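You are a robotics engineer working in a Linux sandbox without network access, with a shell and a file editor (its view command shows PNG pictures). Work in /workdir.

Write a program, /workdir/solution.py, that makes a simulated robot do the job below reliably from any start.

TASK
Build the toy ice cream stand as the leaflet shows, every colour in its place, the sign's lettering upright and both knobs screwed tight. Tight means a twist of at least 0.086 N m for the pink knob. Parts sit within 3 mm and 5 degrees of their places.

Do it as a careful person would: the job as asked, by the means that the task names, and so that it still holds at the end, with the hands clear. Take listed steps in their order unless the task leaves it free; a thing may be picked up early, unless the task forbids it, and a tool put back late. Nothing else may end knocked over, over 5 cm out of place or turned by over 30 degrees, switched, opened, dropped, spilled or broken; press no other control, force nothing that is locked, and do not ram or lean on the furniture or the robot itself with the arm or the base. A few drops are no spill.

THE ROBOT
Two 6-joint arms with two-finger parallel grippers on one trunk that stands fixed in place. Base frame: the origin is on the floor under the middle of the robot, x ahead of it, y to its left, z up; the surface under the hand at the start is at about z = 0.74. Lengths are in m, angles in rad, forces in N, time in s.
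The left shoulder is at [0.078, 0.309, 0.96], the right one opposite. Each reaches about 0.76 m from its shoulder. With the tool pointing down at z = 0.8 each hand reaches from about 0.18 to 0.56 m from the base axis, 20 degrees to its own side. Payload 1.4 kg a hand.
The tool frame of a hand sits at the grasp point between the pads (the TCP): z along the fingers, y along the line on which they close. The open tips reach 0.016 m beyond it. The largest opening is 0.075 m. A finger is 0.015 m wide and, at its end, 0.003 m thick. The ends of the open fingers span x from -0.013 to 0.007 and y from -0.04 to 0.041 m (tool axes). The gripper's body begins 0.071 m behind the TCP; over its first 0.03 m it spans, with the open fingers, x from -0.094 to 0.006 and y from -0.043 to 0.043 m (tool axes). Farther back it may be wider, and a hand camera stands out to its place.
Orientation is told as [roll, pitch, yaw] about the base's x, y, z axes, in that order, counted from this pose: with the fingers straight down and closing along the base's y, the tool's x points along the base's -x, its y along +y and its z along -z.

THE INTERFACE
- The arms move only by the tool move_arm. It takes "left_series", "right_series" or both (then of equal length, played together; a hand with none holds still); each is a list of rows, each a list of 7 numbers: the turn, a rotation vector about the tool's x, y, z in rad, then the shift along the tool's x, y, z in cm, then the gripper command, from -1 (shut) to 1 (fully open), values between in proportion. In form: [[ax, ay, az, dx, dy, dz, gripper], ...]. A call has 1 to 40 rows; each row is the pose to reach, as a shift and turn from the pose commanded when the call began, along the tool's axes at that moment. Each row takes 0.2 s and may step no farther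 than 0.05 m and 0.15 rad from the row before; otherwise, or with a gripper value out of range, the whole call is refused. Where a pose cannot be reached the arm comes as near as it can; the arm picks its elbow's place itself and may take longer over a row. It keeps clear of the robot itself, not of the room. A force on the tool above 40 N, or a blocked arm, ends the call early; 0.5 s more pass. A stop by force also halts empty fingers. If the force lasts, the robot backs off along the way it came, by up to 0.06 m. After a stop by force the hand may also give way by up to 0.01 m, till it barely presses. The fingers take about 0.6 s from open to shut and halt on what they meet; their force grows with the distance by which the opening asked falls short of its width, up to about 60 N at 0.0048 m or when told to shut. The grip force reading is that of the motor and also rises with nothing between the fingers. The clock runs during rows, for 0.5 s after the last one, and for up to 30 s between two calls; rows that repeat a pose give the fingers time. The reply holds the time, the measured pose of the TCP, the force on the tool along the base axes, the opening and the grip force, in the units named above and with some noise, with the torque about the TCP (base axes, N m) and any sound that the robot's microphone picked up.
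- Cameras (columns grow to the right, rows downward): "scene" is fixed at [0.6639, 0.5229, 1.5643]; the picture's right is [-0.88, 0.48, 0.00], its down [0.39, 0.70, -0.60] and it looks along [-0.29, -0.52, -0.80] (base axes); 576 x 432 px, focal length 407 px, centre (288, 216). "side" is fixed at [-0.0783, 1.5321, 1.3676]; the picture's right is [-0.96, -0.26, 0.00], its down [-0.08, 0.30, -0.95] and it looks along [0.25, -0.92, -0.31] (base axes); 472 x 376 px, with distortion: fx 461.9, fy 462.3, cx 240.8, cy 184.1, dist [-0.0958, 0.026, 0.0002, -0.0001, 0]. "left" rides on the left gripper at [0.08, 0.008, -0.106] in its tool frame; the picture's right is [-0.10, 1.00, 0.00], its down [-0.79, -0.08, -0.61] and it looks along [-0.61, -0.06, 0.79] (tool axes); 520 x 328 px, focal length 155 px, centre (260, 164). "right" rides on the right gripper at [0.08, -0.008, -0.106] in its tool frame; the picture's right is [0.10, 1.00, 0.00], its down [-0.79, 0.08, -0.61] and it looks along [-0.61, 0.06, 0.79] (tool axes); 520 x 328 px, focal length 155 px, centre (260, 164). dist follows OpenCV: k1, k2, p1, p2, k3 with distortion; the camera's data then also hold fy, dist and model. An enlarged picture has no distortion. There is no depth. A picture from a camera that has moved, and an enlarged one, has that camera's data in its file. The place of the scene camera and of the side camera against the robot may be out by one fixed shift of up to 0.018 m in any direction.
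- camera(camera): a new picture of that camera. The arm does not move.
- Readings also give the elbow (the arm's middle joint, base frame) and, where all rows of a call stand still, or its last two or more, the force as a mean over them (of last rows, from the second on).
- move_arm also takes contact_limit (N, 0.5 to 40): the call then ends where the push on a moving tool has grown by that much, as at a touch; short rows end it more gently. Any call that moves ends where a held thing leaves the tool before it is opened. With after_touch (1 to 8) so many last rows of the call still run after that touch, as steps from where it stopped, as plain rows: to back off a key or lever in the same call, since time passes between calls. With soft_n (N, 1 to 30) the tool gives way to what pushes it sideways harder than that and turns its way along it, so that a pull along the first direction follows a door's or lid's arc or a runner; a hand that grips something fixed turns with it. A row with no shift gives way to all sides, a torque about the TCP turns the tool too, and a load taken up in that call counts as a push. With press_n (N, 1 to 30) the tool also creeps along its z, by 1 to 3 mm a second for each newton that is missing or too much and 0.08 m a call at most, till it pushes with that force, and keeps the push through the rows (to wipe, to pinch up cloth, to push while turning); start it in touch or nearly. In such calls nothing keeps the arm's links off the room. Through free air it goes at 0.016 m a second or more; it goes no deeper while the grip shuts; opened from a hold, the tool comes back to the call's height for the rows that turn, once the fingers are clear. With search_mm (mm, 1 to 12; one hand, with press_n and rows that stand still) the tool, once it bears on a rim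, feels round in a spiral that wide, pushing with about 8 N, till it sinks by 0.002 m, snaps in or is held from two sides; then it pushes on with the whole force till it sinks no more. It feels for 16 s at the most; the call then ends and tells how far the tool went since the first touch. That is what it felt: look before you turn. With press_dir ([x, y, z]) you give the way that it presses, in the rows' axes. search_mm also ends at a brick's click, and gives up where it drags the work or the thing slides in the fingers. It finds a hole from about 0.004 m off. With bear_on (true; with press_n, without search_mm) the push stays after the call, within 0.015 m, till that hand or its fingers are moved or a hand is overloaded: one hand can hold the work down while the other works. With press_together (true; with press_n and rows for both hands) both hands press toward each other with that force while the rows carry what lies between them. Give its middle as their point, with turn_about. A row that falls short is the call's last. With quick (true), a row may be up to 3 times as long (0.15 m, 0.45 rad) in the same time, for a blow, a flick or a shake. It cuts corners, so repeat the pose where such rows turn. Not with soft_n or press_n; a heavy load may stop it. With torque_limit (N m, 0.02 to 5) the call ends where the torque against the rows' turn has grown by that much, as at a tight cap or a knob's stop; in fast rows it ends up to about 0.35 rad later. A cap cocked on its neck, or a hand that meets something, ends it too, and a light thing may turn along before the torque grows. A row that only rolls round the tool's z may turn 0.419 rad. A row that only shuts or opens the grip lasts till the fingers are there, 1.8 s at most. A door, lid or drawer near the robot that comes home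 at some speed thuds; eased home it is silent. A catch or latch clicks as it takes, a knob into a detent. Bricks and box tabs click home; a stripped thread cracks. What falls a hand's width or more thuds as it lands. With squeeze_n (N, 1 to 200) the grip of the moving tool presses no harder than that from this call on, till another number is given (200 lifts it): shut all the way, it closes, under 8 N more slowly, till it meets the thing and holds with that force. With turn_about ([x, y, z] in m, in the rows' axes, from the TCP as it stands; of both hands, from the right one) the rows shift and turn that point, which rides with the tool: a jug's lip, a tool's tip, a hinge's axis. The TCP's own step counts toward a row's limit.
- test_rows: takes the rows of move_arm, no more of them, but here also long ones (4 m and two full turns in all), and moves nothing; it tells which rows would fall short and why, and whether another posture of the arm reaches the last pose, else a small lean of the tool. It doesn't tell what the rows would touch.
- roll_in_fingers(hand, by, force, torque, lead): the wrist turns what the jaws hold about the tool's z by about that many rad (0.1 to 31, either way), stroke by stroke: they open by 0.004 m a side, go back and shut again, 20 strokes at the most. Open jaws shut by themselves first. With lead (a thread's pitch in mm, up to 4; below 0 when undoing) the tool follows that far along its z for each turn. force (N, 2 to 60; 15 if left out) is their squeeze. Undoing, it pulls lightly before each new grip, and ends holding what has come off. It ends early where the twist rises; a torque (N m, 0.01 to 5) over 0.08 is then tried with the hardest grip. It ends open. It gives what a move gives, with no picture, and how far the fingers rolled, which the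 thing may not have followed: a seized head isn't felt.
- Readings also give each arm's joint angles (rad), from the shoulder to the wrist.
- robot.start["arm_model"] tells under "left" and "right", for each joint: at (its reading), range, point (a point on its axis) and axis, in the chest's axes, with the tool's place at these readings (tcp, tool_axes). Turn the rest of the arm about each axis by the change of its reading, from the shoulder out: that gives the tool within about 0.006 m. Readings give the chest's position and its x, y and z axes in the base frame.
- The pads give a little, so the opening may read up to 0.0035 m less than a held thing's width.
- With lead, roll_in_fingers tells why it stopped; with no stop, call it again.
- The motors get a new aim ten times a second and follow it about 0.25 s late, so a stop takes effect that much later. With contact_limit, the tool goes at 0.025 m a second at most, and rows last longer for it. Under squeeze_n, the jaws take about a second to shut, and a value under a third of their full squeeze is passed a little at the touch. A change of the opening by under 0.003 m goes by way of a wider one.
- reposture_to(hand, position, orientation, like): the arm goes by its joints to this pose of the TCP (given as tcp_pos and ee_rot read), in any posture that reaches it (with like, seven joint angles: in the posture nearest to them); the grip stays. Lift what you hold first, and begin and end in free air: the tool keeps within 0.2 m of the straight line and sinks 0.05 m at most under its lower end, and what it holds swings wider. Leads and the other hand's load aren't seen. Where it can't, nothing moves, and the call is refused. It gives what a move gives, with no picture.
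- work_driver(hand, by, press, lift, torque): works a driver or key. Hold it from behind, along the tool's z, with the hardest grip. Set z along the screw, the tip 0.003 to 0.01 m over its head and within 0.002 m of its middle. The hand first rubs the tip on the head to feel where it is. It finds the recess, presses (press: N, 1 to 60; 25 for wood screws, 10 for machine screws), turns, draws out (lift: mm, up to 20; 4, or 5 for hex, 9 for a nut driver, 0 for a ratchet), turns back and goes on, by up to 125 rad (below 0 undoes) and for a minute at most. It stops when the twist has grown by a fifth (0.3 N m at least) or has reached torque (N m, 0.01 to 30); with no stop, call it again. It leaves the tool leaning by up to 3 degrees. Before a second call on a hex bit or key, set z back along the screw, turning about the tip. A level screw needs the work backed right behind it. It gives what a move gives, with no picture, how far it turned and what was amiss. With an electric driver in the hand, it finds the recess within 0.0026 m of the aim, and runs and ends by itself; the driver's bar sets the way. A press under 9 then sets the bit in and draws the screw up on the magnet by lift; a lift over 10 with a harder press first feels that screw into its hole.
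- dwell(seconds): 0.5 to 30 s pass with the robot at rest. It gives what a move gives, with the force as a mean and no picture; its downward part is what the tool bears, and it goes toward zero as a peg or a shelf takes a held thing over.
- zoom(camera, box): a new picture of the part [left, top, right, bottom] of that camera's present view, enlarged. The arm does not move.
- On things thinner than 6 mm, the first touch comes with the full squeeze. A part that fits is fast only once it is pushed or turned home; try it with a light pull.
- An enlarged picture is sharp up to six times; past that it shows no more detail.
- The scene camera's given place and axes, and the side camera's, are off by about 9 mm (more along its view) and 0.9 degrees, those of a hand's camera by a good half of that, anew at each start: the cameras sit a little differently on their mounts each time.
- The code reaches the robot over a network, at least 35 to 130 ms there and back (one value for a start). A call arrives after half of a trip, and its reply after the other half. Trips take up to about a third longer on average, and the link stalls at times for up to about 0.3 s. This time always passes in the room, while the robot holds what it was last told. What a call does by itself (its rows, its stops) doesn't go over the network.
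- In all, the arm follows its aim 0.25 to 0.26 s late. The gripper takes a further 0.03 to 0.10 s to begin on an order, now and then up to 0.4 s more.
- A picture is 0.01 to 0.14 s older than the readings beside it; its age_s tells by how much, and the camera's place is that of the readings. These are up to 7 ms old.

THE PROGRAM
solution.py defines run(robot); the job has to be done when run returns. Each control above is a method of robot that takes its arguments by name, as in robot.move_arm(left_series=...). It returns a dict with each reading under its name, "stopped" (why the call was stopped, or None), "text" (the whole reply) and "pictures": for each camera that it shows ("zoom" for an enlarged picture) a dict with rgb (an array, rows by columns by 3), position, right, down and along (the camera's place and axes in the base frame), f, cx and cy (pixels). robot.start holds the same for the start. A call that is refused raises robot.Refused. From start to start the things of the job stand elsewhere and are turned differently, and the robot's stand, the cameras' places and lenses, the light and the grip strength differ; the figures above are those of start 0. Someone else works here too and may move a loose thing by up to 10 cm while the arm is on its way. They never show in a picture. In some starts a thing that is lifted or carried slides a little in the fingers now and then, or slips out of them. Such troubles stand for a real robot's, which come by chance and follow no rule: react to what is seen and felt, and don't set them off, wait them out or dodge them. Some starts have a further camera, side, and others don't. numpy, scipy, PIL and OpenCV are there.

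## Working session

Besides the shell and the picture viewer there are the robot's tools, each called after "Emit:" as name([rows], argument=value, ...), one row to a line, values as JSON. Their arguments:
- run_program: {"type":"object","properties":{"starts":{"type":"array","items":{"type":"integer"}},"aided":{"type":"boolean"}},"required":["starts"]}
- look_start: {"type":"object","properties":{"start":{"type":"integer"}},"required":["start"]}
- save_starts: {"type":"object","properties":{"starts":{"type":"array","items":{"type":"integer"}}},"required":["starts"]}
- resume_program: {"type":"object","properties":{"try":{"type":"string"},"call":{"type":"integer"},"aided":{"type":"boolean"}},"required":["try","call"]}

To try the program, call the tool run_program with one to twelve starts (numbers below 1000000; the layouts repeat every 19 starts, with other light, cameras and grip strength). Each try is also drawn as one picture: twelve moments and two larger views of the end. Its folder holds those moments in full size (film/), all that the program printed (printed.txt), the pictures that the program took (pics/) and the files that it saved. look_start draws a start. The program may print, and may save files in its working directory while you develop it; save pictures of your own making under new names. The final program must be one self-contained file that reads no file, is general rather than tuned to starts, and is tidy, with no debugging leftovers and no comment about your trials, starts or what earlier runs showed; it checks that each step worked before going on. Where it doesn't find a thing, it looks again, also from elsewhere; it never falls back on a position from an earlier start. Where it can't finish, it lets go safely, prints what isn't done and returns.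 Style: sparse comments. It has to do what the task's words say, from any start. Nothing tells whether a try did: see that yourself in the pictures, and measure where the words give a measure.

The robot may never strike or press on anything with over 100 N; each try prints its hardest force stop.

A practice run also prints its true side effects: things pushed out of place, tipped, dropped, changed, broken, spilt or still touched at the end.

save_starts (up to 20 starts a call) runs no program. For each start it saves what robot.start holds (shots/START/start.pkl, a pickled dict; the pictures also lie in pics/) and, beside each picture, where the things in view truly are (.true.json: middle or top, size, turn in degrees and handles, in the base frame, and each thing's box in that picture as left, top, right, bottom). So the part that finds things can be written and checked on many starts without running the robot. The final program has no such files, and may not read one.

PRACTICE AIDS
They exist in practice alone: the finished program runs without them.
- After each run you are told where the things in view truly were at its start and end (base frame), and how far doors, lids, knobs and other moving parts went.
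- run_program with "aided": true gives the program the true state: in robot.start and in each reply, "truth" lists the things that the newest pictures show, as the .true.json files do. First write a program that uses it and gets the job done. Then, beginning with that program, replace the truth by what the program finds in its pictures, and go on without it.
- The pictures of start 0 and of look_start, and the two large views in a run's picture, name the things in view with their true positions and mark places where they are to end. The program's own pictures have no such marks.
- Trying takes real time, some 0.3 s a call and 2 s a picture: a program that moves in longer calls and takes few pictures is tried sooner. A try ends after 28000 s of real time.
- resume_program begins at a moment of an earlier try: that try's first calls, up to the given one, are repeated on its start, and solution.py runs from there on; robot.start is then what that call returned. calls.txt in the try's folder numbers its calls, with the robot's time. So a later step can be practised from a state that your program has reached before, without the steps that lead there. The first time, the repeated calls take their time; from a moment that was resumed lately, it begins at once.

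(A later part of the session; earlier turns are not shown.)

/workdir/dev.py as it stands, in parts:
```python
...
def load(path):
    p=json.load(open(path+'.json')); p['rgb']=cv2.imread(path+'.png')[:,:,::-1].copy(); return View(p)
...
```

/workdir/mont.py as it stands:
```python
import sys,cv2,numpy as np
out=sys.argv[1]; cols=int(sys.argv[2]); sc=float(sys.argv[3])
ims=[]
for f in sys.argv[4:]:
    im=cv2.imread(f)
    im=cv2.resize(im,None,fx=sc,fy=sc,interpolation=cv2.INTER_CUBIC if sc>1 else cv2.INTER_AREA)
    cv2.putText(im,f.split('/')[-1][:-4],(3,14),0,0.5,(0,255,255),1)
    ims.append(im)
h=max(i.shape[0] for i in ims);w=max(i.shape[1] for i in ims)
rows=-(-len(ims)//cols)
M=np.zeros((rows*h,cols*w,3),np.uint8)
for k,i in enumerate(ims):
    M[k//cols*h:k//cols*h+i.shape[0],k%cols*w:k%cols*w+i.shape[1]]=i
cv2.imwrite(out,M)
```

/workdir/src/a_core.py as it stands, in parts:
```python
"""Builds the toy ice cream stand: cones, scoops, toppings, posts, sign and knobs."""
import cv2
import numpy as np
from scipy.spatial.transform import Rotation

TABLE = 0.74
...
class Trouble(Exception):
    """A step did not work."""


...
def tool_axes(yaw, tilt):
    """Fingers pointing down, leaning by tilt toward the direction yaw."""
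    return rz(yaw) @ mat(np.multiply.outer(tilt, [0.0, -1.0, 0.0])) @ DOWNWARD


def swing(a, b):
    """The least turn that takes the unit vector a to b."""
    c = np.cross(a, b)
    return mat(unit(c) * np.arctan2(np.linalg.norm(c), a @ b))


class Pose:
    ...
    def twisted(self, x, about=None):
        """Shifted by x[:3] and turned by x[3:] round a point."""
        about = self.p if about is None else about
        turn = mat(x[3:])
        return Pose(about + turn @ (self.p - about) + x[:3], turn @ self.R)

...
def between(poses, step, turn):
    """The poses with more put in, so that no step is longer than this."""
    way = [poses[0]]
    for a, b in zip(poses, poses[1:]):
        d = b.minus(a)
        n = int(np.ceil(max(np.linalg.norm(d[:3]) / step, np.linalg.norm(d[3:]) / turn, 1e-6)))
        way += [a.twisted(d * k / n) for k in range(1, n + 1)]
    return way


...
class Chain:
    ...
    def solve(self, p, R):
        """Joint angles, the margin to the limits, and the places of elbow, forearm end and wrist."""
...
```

View /workdir/v/a.png

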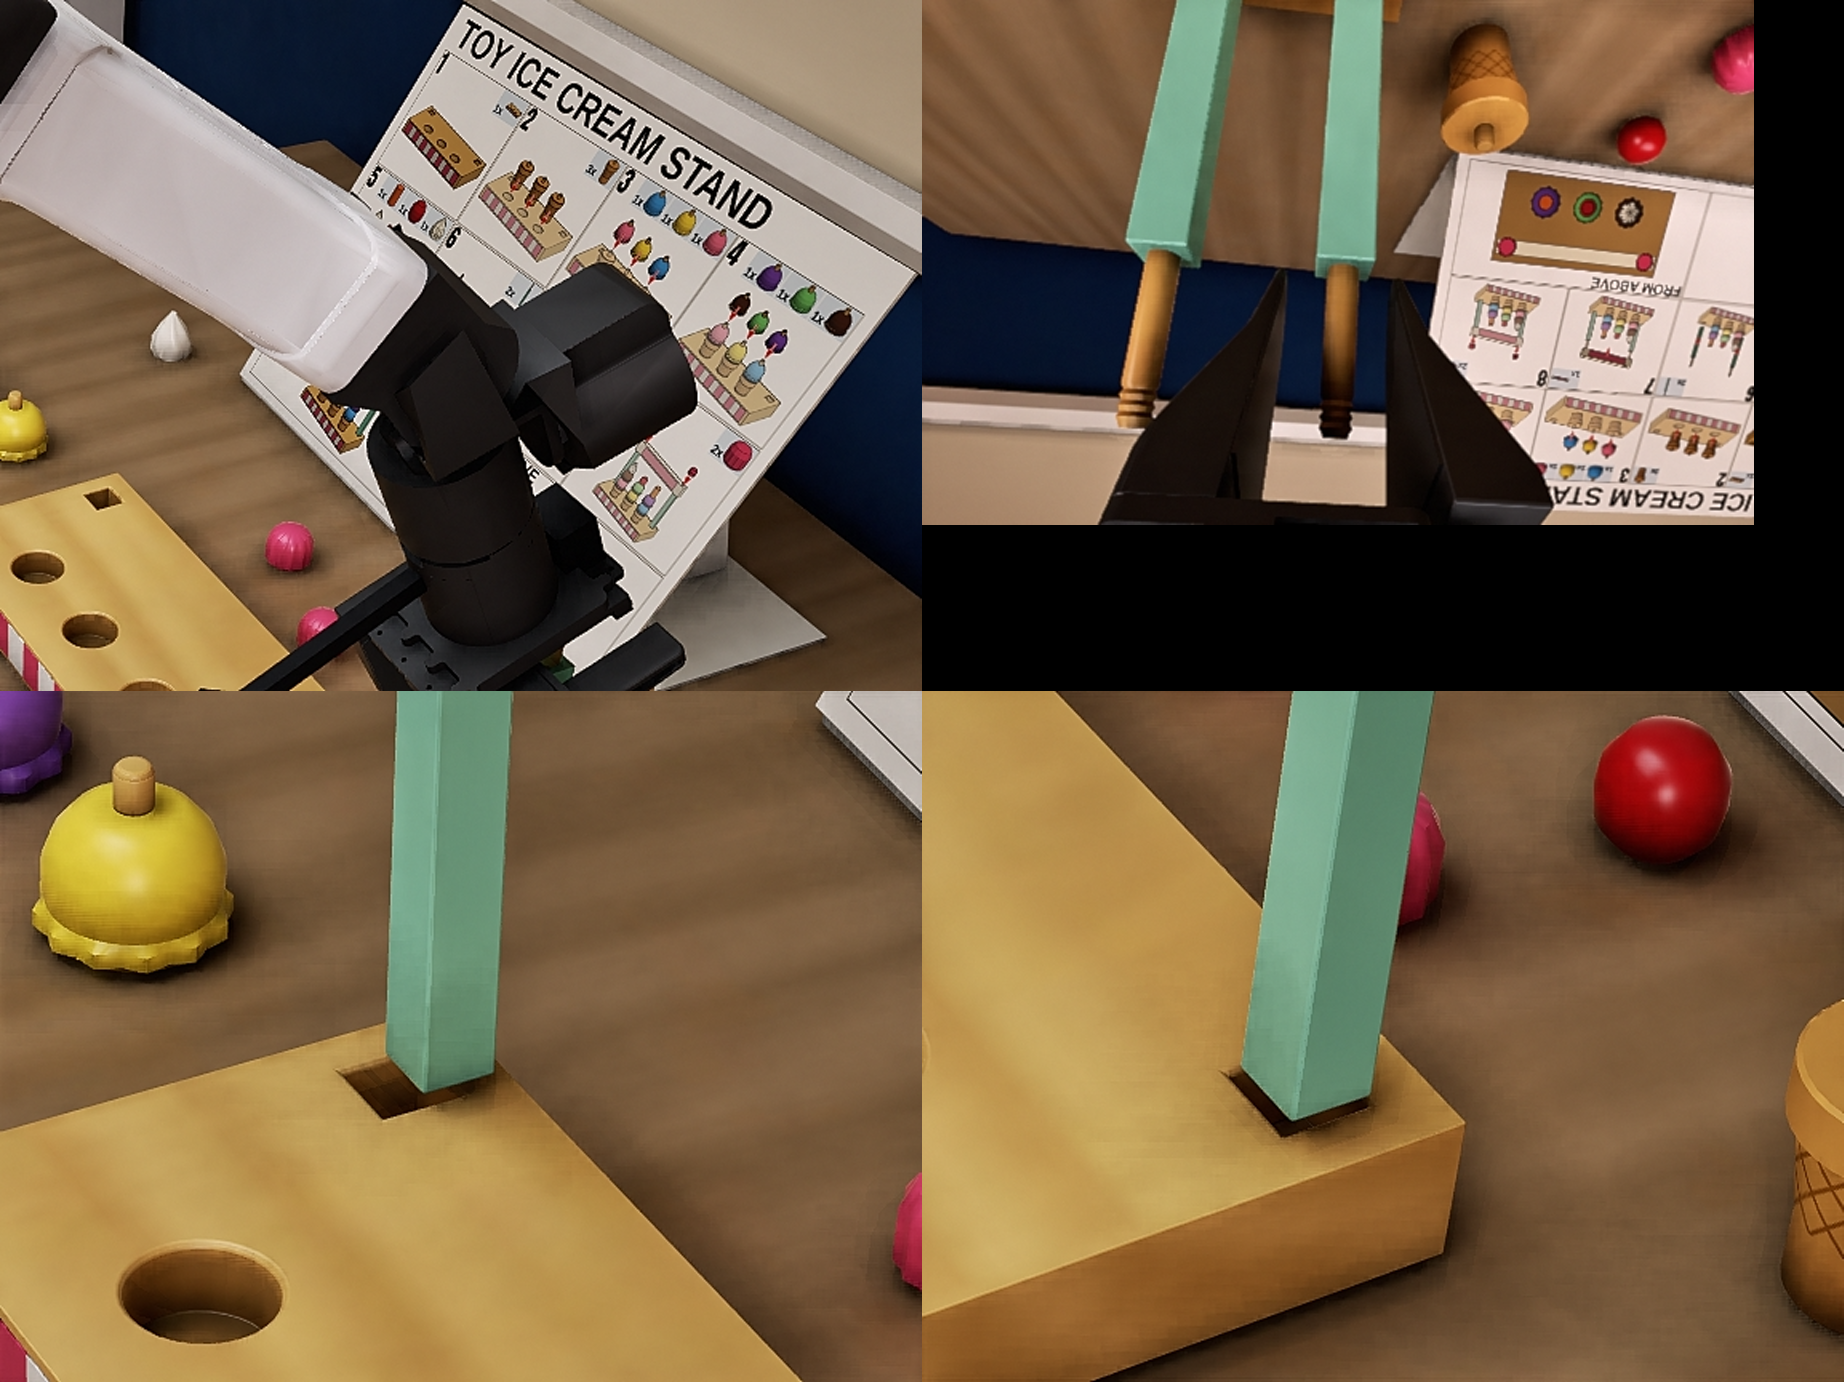

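```bash
cd /workdir; rm src/*.py; cp old/src1/x_dev.py src/; cat > src/a_geo.py <<'E'
"""Builds the toy ice cream stand: cones, scoops, toppings, posts, sign and knobs.

Everything is measured by fitting the outlines of the known parts to the pictures. The counter
serves as the target that calibrates both arms and the fixed cameras.
"""
import cv2
import numpy as np
from scipy.spatial import ConvexHull
from scipy.spatial.transform import Rotation

TABLE = 0.74
UP = np.array([0.0, 0.0, 1.0])
DOWNWARD = np.diag([-1.0, 1.0, -1.0])
SIDES = ("left", "right")
norm = np.linalg.norm


class Trouble(Exception):
    """A step did not work."""


# ---------------------------------------------------------------- geometry

def mat(v):
    return Rotation.from_rotvec(v).as_matrix()


def vec(R):
    return Rotation.from_matrix(R).as_rotvec()


def rz(a):
    return mat(np.multiply.outer(a, UP))


def unit(v):
    return v / np.maximum(norm(v, axis=-1, keepdims=True), 1e-12)


def skew(v):
    return np.array([[0, -v[2], v[1]], [v[2], 0, -v[0]], [-v[1], v[0], 0]])


def wrap(a, period=2 * np.pi):
    return (a + period / 2) % period - period / 2


def heading(v):
    return np.arctan2(v[..., 1], v[..., 0])


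def tool_axes(yaw, tilt):
    """Fingers pointing down, leaning by tilt toward the direction yaw."""
    return rz(yaw) @ mat(np.multiply.outer(tilt, [0.0, -1.0, 0.0])) @ DOWNWARD


def swing(a, b):
    """The least turn that takes the unit vector a to b."""
    c = np.cross(a, b)
    return mat(unit(c) * np.arctan2(norm(c), a @ b))


def spread(*sd):
    return np.diag(np.square(sd))


class Pose:
    """A place and its axes, or an array of them."""

    def __init__(self, p, R=None):
        self.p = np.array(p, float)
        self.R = np.eye(3) if R is None else R

    def __call__(self, points):
        p = self.p[..., None, :] if np.ndim(points) > 1 else self.p
        return np.asarray(points) @ np.swapaxes(self.R, -1, -2) + p

    def __mul__(self, other):
        return Pose((self.R @ other.p[..., None])[..., 0] + self.p, self.R @ other.R)

    def __getitem__(self, k):
        return Pose(self.p[k], self.R[k])

    def inv(self):
        back = np.swapaxes(self.R, -1, -2)
        return Pose(-(back @ self.p[..., None])[..., 0], back)

    def shifted(self, d):
        return Pose(self.p + d, self.R)

    def raised(self, dz):
        return self.shifted(dz * UP)

    def twisted(self, x, about=None):
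        """Shifted by x[:3] and turned by x[3:] round a point."""
        about = self.p if about is None else about
        turn = mat(x[3:])
        return Pose(about + turn @ (self.p - about) + x[:3], turn @ self.R)

    def minus(self, other):
        return np.r_[self.p - other.p, vec(self.R @ other.R.T)]

    @property
    def yaw(self):
        return heading(self.R[..., 0])

    @property
    def lean(self):
        return np.arccos(np.clip(self.R[..., 2, 2], -1, 1))


def stack(poses):
    return Pose([p.p for p in poses], np.array([p.R for p in poses]))


def between(poses, step, turn):
    """The poses with more put in, so that no step is longer than this."""
    way = [poses[0]]
    for a, b in zip(poses, poses[1:]):
        d = b.minus(a)
        n = int(np.ceil(max(norm(d[:3]) / step, norm(d[3:]) / turn, 1e-6)))
        way += [a.twisted(d * k / n) for k in range(1, n + 1)]
    return way


class Frame:
    """An uncertain pose that may ride on another. Its covariance is told in its own axes."""

    def __init__(self, local, cov=None, parent=None):
        self.local, self.cov, self.parent = local, cov, parent

    @property
    def pose(self):
        return self.parent.pose * self.local if self.parent else self.local

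    def line(self):
        return [self] + (self.parent.line() if self.parent else [])

    def put(self, pose, cov, parent=None):
        self.local, self.cov, self.parent = parent.pose.inv() * pose if parent else pose, cov, parent
E
cat > src/b_parts.py <<'E'


# ---------------------------------------------------------------- the parts (sizes in mm)

# hue in degrees, how far it may stray, least and most saturation, least and most brightness
COLOURS = {
    "counter": (40, 9, 0.33, 0.80, 0.40, 1.0),
    "wood": (34, 10, 0.48, 1.0, 0.18, 1.0),
    "peg": (34, 12, 0.35, 1.0, 0.15, 1.0),
    "white": (0, 180, 0.0, 0.27, 0.42, 1.0),
    "pink": (-17, 15, 0.33, 0.66, 0.40, 1.0),
    "magenta": (-13, 8, 0.62, 0.92, 0.25, 1.0),
    "red": (0, 5, 0.76, 1.0, 0.20, 1.0),
    "orange": (19, 8, 0.70, 1.0, 0.28, 1.0),
    "brown": (15, 8, 0.52, 1.0, 0.07, 0.40),
    "yellow": (51, 7, 0.60, 1.0, 0.35, 1.0),
    "green": (104, 17, 0.33, 0.75, 0.22, 1.0),
    "mint": (140, 25, 0.17, 0.45, 0.25, 1.0),
    "blue": (203, 12, 0.42, 1.0, 0.28, 1.0),
    "purple": (277, 18, 0.40, 0.95, 0.15, 1.0),
}


def ring(radius, z=0.0, x=0.0, y=0.0, n=32):
    a = np.arange(n) * 2 * np.pi / n
    return np.c_[x + radius * np.cos(a), y + radius * np.sin(a), np.full(n, z)] / 1000


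def oblong(dx, dy, z=0.0, x=0.0, y=0.0):
    return np.array([[x + i * dx, y + j * dy, z] for i, j in ((-1, -1), (1, -1), (1, 1), (-1, 1))]) / 1000


class Piece:
    """A convex lump of one colour; rough is how far its true outline may stray from it."""

    def __init__(self, colour, vertices, turned=False, rough=0.0001):
        self.colour, self.vertices, self.turned, self.rough = colour, vertices, turned, rough
        self.planes = np.unique(ConvexHull(vertices).equations.round(7), axis=0)
        low, high = vertices.min(0), vertices.max(0)
        self.centre, self.half = (low + high) / 2, (high - low) / 2
        self.radius = norm(vertices - self.centre, axis=1).max()

    def crossing(self, eye, points, margin):
        """Where the rays from the eye (0) to the points (1) enter it; infinity where they miss."""
        a = self.planes[:, :3] @ eye + self.planes[:, 3] - margin
        b = points @ self.planes[:, :3].T + self.planes[:, 3] - margin
        t = a / np.where(a == b, 1e-12, a - b)
        enter, leave = np.where(a >= b, t, 0).max(1), np.where(a < b, t, np.inf).min(1)
        return np.where(enter < leave, enter, np.inf)

    def distance(self, points):
        """From the cylinder or box round it."""
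        d = abs(points - self.centre)
        if self.turned:
            d = np.stack([np.hypot(d[..., 0], d[..., 1]), d[..., 2]], -1) - self.half[1:]
        else:
            d = d - self.half
        return norm(np.maximum(d, 0), axis=-1) + np.minimum(d.max(-1), 0)


def lathe(colour, *profile, rough=0.0001):
    return Piece(colour, np.vstack([ring(r, z) for r, z in profile]), True, rough)


def block(colour, dx, dy, low, high, x=0.0, y=0.0, rough=0.0001):
    return Piece(colour, np.vstack([oblong(dx, dy, z, x, y) for z in (low, high)]), False, rough)


class Rim:
    """The border of a flat face, with the face on its left. A chamfer adds a second, sunken loop."""

    def __init__(self, colour, loop, normal=UP, sunken=None):
        self.colour, self.loop, self.normal, self.sunken = colour, loop, np.array(normal), sunken


def hole(colour, loop, sunken):
    return Rim(colour, loop[::-1], UP, sunken[::-1])


class Shape:
    """turns: how many ways round its axis look alike (0: any). grips: (height, width) pairs."""

    def __init__(self, pieces, rims=(), turns=0, grips=()):
        self.pieces, self.rims, self.turns, self.grips = pieces, rims, turns, np.array(grips) / 1000
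        self.vertices = np.vstack([p.vertices for p in pieces])
        low, high = self.vertices.min(0), self.vertices.max(0)
        self.centre, self.height = (low + high) / 2, high[2]
        self.radius = norm(self.vertices - self.centre, axis=1).max()


def peg(z):
    return lathe("peg", (4.5, z), (4.5, z + 9.5), (3.2, z + 11))


def scoop(colour):
    dome = lathe(colour, (20, 5), (21, 12), (19.5, 20), (15.5, 27.5), (10, 32.5), (6, 34))
    return Shape([dome, peg(34), lathe(colour, (20.5, 0), (22, 2.5), (20.5, 5), rough=0.001)], grips=[(15, 42)])


def label(side):
    loop = oblong(92 * -side, 17, 0, 0, 20)[:, [0, 2, 1]] + [0, 0.011 * side, 0]
    return Rim("magenta", loop, [0, side, 0])


ROUND_HOLES = [(x, -28.5) for x in (-70, 0, 70)]
SQUARE_HOLES = [(x, 44.5) for x in (-118, 118)]
SHAPES = {
    "counter": Shape(
        [block("counter", 140, 68, 0, 36, rough=0.0008)],
        [Rim("counter", oblong(140, 68, 36))]
        + [hole("counter", ring(17.6, 36, *h), ring(16.4, 34.8, *h)) for h in ROUND_HOLES]
        + [hole("counter", oblong(10.8, 10.8, 36, *h), oblong(9.6, 9.6, 34.8, *h)) for h in SQUARE_HOLES], turns=1),
    "cone": Shape([lathe("wood", (21.5, 44), (22, 45), (22, 55), (21, 56)), peg(56),
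                   lathe("wood", (15.5, 18), (20, 44)), lathe("wood", (14.5, 0), (15.5, 1), (15.5, 18))],
                  grips=[(50, 44)]),
    **{name: scoop(name) for name in ("pink", "yellow", "blue", "brown", "green", "purple")},
    "swirl": Shape([lathe("white", (11, 0), (14.5, 8), (13, 15), (8, 24), (1, 35), rough=0.0006)], grips=[(11, 29)]),
    "cherry": Shape([lathe("red", (8, 0), (12, 5), (14, 13), (12, 20), (7, 25.5), (2, 27))], grips=[(13, 28)]),
    "toffee": Shape([lathe("orange", (11.5, 0), (11.5, 37), (10.5, 38))], grips=[(22, 23)]),
    "knob": Shape([lathe("magenta", (14, 0), (16, 4), (16, 18), (12, 26), (4, 30), rough=0.0004)], grips=[(14, 32)]),
    "post": Shape([block("mint", 9, 9, 0, 156), lathe("peg", (5, 156), (5, 210), (3.5, 212))], turns=4,
                  grips=[(140, 18), (172, 10)]),
    "sign": Shape([block("white", 135, 11, 0, 40)],
                  [label(1), label(-1)] + [Rim("white", ring(6, 40, x)[::-1]) for x, _ in SQUARE_HOLES],
                  turns=2, grips=[(26, 22)]),
}


class Thing(Frame):
    def __init__(self, kind, pose, cov=None, parent=None):
        super().__init__(pose, cov, parent)
        self.kind, self.shape = kind, SHAPES[kind]

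    @property
    def centre(self):
        return self.pose(self.shape.centre)

    def solids(self):
        pose = self.pose
        return [(piece, pose, self) for piece in self.shape.pieces]
E
cat > src/c_view.py <<'E'


# ---------------------------------------------------------------- pictures and outlines

def camera_pose(picture):
    axes = np.array([picture["right"], picture["down"], picture["along"]]).T
    return Pose(picture["position"], Rotation.from_matrix(axes).as_matrix())


def likeness(rgb, limits):
    """How well colours fit their limits, from 0 to 1."""
    hsv = cv2.cvtColor(np.float32(rgb / 255).reshape(-1, 1, 3), cv2.COLOR_RGB2HSV).reshape(rgb.shape)
    hue, stray, pale, deep, dark, bright = np.moveaxis(np.asarray(limits, np.float32), -1, 0)
    h, s, v = np.moveaxis(hsv, -1, 0)
    off = np.maximum.reduce([(abs(wrap(h - hue, 360)) - stray) / (2 + 0.3 * stray), (pale - s) / 0.06,
                             (s - deep) / 0.06, (dark - v) / (0.01 + 0.25 * dark), (v - bright) / 0.15])
    return np.exp(-np.maximum(off, 0) ** 2)


class View:
    """A picture, the frame of its camera, and the robot's solids that may hide things in it."""

    def __init__(self, picture, frame, gains=1.0, screens=()):
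        self.rgb, self.frame, self.screens = np.float32(picture["rgb"] * gains), frame, list(screens)
        self.f, self.centre = picture["f"], np.array([picture["cx"], picture["cy"]]) - 0.5
        self.size = np.array(self.rgb.shape[1::-1])
        self.soft = cv2.GaussianBlur(self.rgb, (0, 0), 0.7)

    def pixels(self, points):
        pose = self.frame.pose
        q = (np.asarray(points) - pose.p) @ pose.R
        return self.f * q[..., :2] / np.maximum(q[..., 2:], 1e-3) + self.centre

    def rays(self, pixels):
        u = (np.asarray(pixels, float) - self.centre) / self.f
        return np.concatenate([u, np.ones(u.shape[:-1] + (1,))], -1) @ self.frame.pose.R.T

    def at_height(self, pixels, z):
        d, eye = self.rays(pixels), self.frame.pose.p
        return eye + d * ((z - eye[2]) / np.minimum(d[..., 2:], -1e-3))

    def scale(self, points):
        """Pixels to the metre at these points."""
        pose = self.frame.pose
        return self.f / np.maximum((points - pose.p) @ pose.R[:, 2], 1e-3)

    def inside(self, pixels, margin=0):
        return ((pixels >= margin) & (pixels <= self.size - 1 - margin)).all(-1)

    def sample(self, pixels):
        u = np.float32(pixels).reshape(len(pixels), -1, 2)
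        found = cv2.remap(self.soft, u, None, cv2.INTER_LINEAR, borderMode=cv2.BORDER_REPLICATE)
        return found.reshape(*pixels.shape[:-1], 3)

    def hidden(self, points, solids, owner=None, colours=None):
        """Which points lie behind a solid or, given their colours, in front of one of the same colour."""
        eye, covered = self.frame.pose.p, np.zeros(len(points), bool)
        rays = unit(points - eye)
        for piece, pose, whose in solids:
            near = ~covered & (norm(np.cross(pose(piece.centre) - eye, rays), axis=1) < piece.radius + 0.01)
            if near.any():
                back = pose.inv()
                t = piece.crossing(back(eye), back(points[near]), -0.0002 if whose is owner else 3 * piece.rough)
                covered[near] = t < (0.999 if colours is None else np.where(colours[near] == piece.colour, 1.5, 0.999))
        return covered


def along(view, loop, gap):
    """Evenly spaced points on a loop: the side that each lies on, and how far along it."""
    u = view.pixels(loop)
    length = np.minimum(norm(np.roll(u, -1, 0) - u, axis=1), 1500)
    ends = np.r_[0, np.cumsum(length)]
    n = int(np.clip(ends[-1] / gap, 6, 140))
    return np.interp((np.arange(n) + 0.5) / n * ends[-1], ends, np.arange(len(ends)))


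def on_loop(view, loop, marks):
    """The points at these marks, and the picture's normals to the right of the loop."""
    k = marks.astype(int) % len(loop)
    side = np.roll(loop, -1, 0)[k] - loop[k]
    points = loop[k] + side * (marks % 1)[:, None]
    t = unit(view.pixels(points + 1e-3 * side) - view.pixels(points))
    return points, np.c_[-t[:, 1], t[:, 0]]


class Outline:
    """The edge points of a thing that a view should show, with normals that point out of its colour."""

    def __init__(self, view, thing, solids=(), gap=5.0):
        pose, eye, parts = thing.pose, view.frame.pose.p, []
        for piece in thing.shape.pieces:
            vertices = pose(piece.vertices)
            loop = vertices[cv2.convexHull(np.float32(view.pixels(vertices)), clockwise=True, returnPoints=False)[:, 0]]
            points, normals = on_loop(view, loop, along(view, loop, gap))
            own = [solid for solid in thing.solids() if solid[0] is not piece]
            shown = ~view.hidden(points, own, thing, np.full(len(points), piece.colour))
            parts.append((points[shown], normals[shown], piece.colour, piece.rough, False))
        for rim in thing.shape.rims:
            loop = pose(rim.loop)
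            if unit(eye - loop[0]) @ pose.R @ rim.normal > 0.15:
                marks = along(view, loop, gap)
                points, normals = on_loop(view, loop, marks)
                if rim.sunken is not None:
                    deeper = on_loop(view, pose(rim.sunken), marks)[0]
                    seen = ((view.pixels(deeper) - view.pixels(points)) * normals).sum(1) > 0
                    points[seen] = deeper[seen]
                parts.append((points, normals, rim.colour, 0.0001, True))
        points, normals = (np.vstack([part[k] for part in parts]) for k in (0, 1))
        colours, rough, rims = (np.concatenate([np.full(len(part[0]), part[k]) for part in parts]) for k in (2, 3, 4))
        keep = view.inside(view.pixels(points), 4) & (view.scale(points) < view.f / 0.02)
        others = [solid for solid in [*solids, *view.screens] if solid[2] is not thing]
        keep[keep] = ~view.hidden(points[keep], others, thing, colours[keep])
        self.view, self.thing, self.share = view, thing, keep.mean()
        self.points, self.normals, self.rough, self.rims = points[keep], normals[keep], rough[keep], rims[keep]
        self.limits = np.array([COLOURS[c] for c in colours[keep]]).reshape(-1, 6)
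        self.pixels, self.scale = view.pixels(self.points), view.scale(self.points)

    def slopes(self, frame):
        """How far each point moves along its normal as a frame that carries it shifts and turns."""
        camera, pose = self.view.frame.pose, frame.pose
        lean = ((self.pixels - self.view.centre) * self.normals).sum(1) / self.view.f
        g = (np.c_[self.normals, -lean] * self.scale[:, None]) @ camera.R.T
        return np.c_[g @ pose.R, np.cross(self.points - pose.p, g) @ pose.R]

    def trace(self, reach, choices=4):
        """The likeliest edges within reach of each point, as offsets along its normal and their merits."""
        s = np.arange(-np.ceil(reach.max()) - 5, np.ceil(reach.max()) + 5.1, 0.7)
        line = self.pixels[:, None] + s[None, :, None] * self.normals[:, None]
        across = np.c_[-self.normals[:, 1], self.normals[:, 0]][:, None]
        colour = sum(self.view.sample(line + k * across) for k in (-1, 0, 1)) / 3
        change = np.gradient(colour, s, axis=1)
        grey = change.mean(2, keepdims=True)
        strength = np.sqrt(grey[..., 0] ** 2 + 1.5 * ((change - grey) ** 2).sum(2))
        like = likeness(colour, self.limits[:, None])
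        inner = np.maximum(np.roll(like, 3, 1), np.roll(like, 5, 1))
        outer = np.minimum(np.roll(like, -3, 1), np.roll(like, -5, 1))
        darker = self.rims[:, None] & (grey[..., 0] < 0)
        merit = strength ** 2 / (strength ** 2 + 25) * (0.03 + inner) * (1 - 0.8 * outer * ~darker)
        before, after = np.roll(strength, 1, 1), np.roll(strength, -1, 1)
        merit *= (strength > before) & (strength >= after) & (abs(s) <= reach[:, None]) & self.view.inside(line, 1)
        peak = s + 0.35 * (before - after) / np.minimum(before + after - 2 * strength, -1e-6)
        best = np.argsort(-merit * np.exp(-0.5 * (s / reach[:, None]) ** 2), 1)[:, :choices]
        return np.take_along_axis(peak, best, 1), np.take_along_axis(merit, best, 1)


def fit(views, things, solids=lambda: (), rounds=5):
    """Refines all uncertain frames of the views and things together.

    Returns, for each view and thing, the number of edge points looked for and the share that was found.
    """
    frames = []
    for frame in [f for item in [v.frame for v in views] + list(things) for f in item.line()]:
        if frame.cov is not None and frame not in frames:
            frames.append(frame)
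    pairs = [(view, thing) for view in views for thing in things]
    n = 6 * len(frames)
    prior = np.diag(np.r_[np.zeros(n), np.full(len(pairs), 1 / 0.3 ** 2)])
    for k, frame in enumerate(frames):
        prior[6 * k:6 * k + 6, 6 * k:6 * k + 6] = np.linalg.inv(frame.cov)
    origin, x, wide = [f.local for f in frames], np.zeros(len(prior)), np.linalg.inv(prior)
    information, report = prior, {}
    for turn in range(rounds):
        around, rows, report = solids(), [], {pair: (0, 0.0) for pair in pairs}
        for k, (view, thing) in enumerate(pairs):
            outline = Outline(view, thing, around)
            if len(outline.points) < 4:
                continue
            J = np.zeros((len(outline.points), len(x)))
            for i, frame in enumerate(frames):
                sign = (frame in thing.line()) - (frame in view.frame.line())
                if sign:
                    J[:, 6 * i:6 * i + 6] = sign * outline.slopes(frame)
            J[:, n + k] = 1
            noise = np.hypot(0.45, outline.rough * outline.scale)
            doubt = np.sqrt(((J @ wide) * J).sum(1)) * (0.45 ** turn if turn < rounds - 1 else 0)
            offsets, merits = outline.trace(np.minimum(3 * (doubt + noise) + 1.5, 70))
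            rows.append((J, offsets - x[n + k], merits, noise, np.minimum(doubt, 25), np.full(len(J), k)))
        if not rows:
            break
        J, offsets, merits, noise, doubt, owner = (np.concatenate(column) for column in zip(*rows))
        step = np.zeros(len(x))
        for cool in (1, 0.7, 0.5, 0.35, 0.25, 0.15, 0.1):
            sd = np.hypot(1.5 * noise, doubt * cool)[:, None]
            weights = merits * np.exp(-0.5 * ((offsets - (J @ step)[:, None]) / sd) ** 2)
            total = weights.sum(1) + 1e-9
            trust = total / (total + 0.15)
            w = trust / (4 * noise ** 2 + (doubt * cool) ** 2)
            information = prior + J.T @ (J * w[:, None])
            step = np.linalg.solve(information, J.T @ (w * (weights * offsets).sum(1) / total) - prior @ x)
        x = x + step
        for k, frame in enumerate(frames):
            frame.local = origin[k] * Pose(x[6 * k:6 * k + 3], mat(x[6 * k + 3:6 * k + 6]))
        report.update({pairs[k]: ((owner == k).sum(), (trust[owner == k] > 0.5).mean()) for k in set(owner)})
    cov = np.linalg.inv(information)
    for k, frame in enumerate(frames):
        frame.cov = cov[6 * k:6 * k + 6, 6 * k:6 * k + 6]
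    return report
E
cat > lg.py <<'E'
import glob,pickle,sys,time,json
for f in sorted(glob.glob('/workdir/src/[a-w]_*.py')): exec(compile(open(f).read(),f,'exec'))
np.set_printoptions(precision=4,suppress=True,linewidth=200)
D=np.radians
def getlog(r):
    log,vs=pickle.load(open(glob.glob(f'runs/{r}*/log.pkl')[0],'rb'))
    for d in vs:
        d['v']=View(dict(rgb=cv2.imdecode(d['rgb'],1),f=d['f'],cx=d['c'][0]+.5,cy=d['c'][1]+.5),Frame(Pose(d['p'],d['R'])))
    return log,vs
def u8(i): return np.uint8(np.clip(i,0,255))
def sheet(ims,out='v/a.png',cols=4,sc=1,names=None):
    ims=[cv2.resize(u8(i),None,fx=sc,fy=sc,interpolation=cv2.INTER_AREA) for i in ims]
    h=max(i.shape[0] for i in ims);w=max(i.shape[1] for i in ims);cols=min(cols,len(ims))
    M=np.zeros((-(-len(ims)//cols)*h,cols*w,3),np.uint8)
    for k,i in enumerate(ims):
        i=i.copy()
        if names: cv2.putText(i,str(names[k]),(3,14),0,0.5,(255,255,0),1)
        M[k//cols*h:k//cols*h+i.shape[0],k%cols*w:k%cols*w+i.shape[1]]=i
    cv2.imwrite(out,M[:,:,::-1])
def dots(im,u,c=(0,255,0),r=.8):
    for p in u: cv2.circle(im,tuple(np.int32(np.clip(p,-3000,3000)*16)),int(r*16),c,-1,16,4)
    return im
def overlay(v,things,solids=(),k=1,crop=None,r=.8):
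    im=u8(cv2.resize(v.rgb,None,fx=k,fy=k,interpolation=cv2.INTER_CUBIC)); us=[]
    for t in things:
        o=Outline(v,t,solids); dots(im,(o.pixels+.5)*k-.5,r=r); us.append(o.pixels)
    if crop:
        u=np.vstack(us)
        if len(u):
            c=((u.min(0)+u.max(0))/2*k).astype(int); x,y=np.clip(c-crop//2,0,np.maximum(np.array(im.shape[1::-1])-crop,0)); im=im[y:y+crop,x:x+crop]
    return im
KIND={'toy ice cream counter':'counter','toy cone':'cone','toy cream swirl':'swirl','toy cherry':'cherry','toy toffee stick':'toffee','green post':'post','ice cream sign':'sign',**{c+' toy scoop':c for c in 'pink yellow blue brown green purple'.split()}}
def true_things(truth):
    return [Thing(KIND[t['name']],Pose([*t['centre'][:2],t['foot_top_z'][0]],rz(D(t['yaw'])))) for t in truth if t['name'] in KIND]
E
cat > e9.py <<'E'
exec(open('lg.py').read())
log,vs=getlog('006'); log9,vs9=getlog('009')
ims=[];names=[]
for d,k in [(vs[i],k) for i,k in ((1,'pink'),(3,'toffee'),(5,'cherry'),(7,'cone'),(9,'green'),(11,'swirl'),(13,'yellow'))]+[(vs9[0],'knob')]:
    v=d['v']; c=v.at_height(v.size/2,.76)
    ts=[t for t in true_things(d['truth']) if t.kind==k] or [Thing(k,Pose([*c[:2],.74]))]
    t=min(ts,key=lambda t:norm(t.pose.p-c)); t.cov=spread(.004,.004,.0005,.001,.001,.001); p0=t.pose.p
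    t0=time.time(); r=fit([v],[t]); print(k,list(r.values()),(t.pose.p-p0)*1000,np.sqrt(np.diag(t.cov))[:3]*1000,time.time()-t0)
    ims.append(overlay(v,[t],k=1.6,crop=460)); names.append(k)
sheet(ims,names=names)
E
python3 e9.py
```

```text
pink [(np.int64(151), np.float64(0.5827814569536424))] [-2.202  -1.5075  0.801 ] [0.2081 0.4505 0.3975] 0.08953714370727539
toffee [(np.int64(104), np.float64(0.8653846153846154))] [-0.0852  0.4963 -0.1599] [0.2536 0.2836 0.3535] 0.04570412635803223
cherry [(np.int64(69), np.float64(0.7391304347826086))] [-1.3982 -2.7313  0.5776] [0.3251 0.2721 0.4243] 0.034685611724853516
cone [(np.int64(174), np.float64(0.41954022988505746))] [-1.2297  0.2504  0.576 ] [0.3336 0.0585 0.2697] 0.09070110321044922
green [(np.int64(153), np.float64(0.6339869281045751))] [-2.2886 -0.436   0.7903] [0.4407 0.1198 0.3782] 0.09301924705505371
swirl [(np.int64(84), np.float64(0.8571428571428571))] [-4.4227  1.0258  0.1866] [0.5078 0.2154 0.4702] 0.042558908462524414
yellow [(np.int64(138), np.float64(0.5797101449275363))] [-1.6991 -1.7563  0.7898] [0.3837 0.3029 0.3972] 0.0761415958404541
knob [(np.int64(85), np.float64(0.10588235294117647))] [-0.3091 -3.874  -0.0453] [0.8072 0.5372 0.4906] 0.027497291564941406
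```

View /workdir/v/a.png

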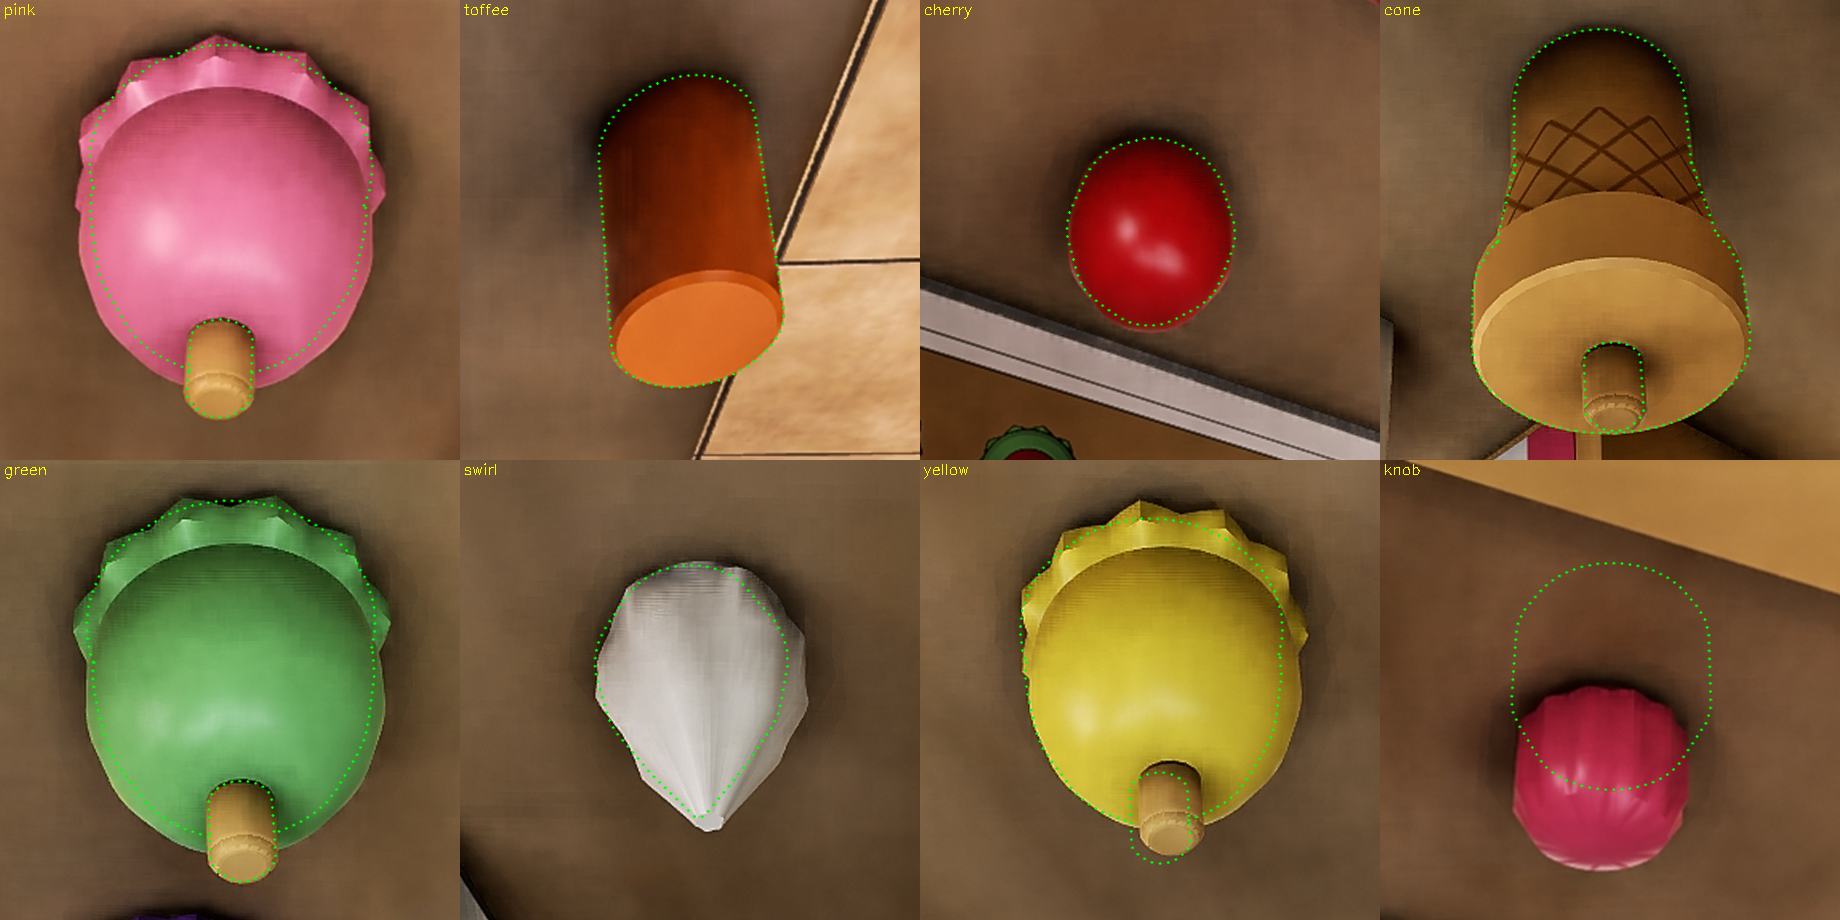

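```bash
cd /workdir; python3 mont.py v/a.png 2 1.5 runs/009_start3/pics/032_zoom.png runs/009_start3/pics/037_zoom.png; ls runs/009_start3/pics | grep png | head -20 | tr '\n' ' '
```

```text
000_left.png 000_right.png 000_scene.png 000_side.png 005_zoom.png 007_zoom.png 009_zoom.png 012_zoom.png 014_zoom.png 018_zoom.png 020_zoom.png 023_zoom.png 025_zoom.png 027_zoom.png 032_zoom.png 037_zoom.png 041_zoom.png 042_zoom.png 043_zoom.png 046_zoom.png 
```

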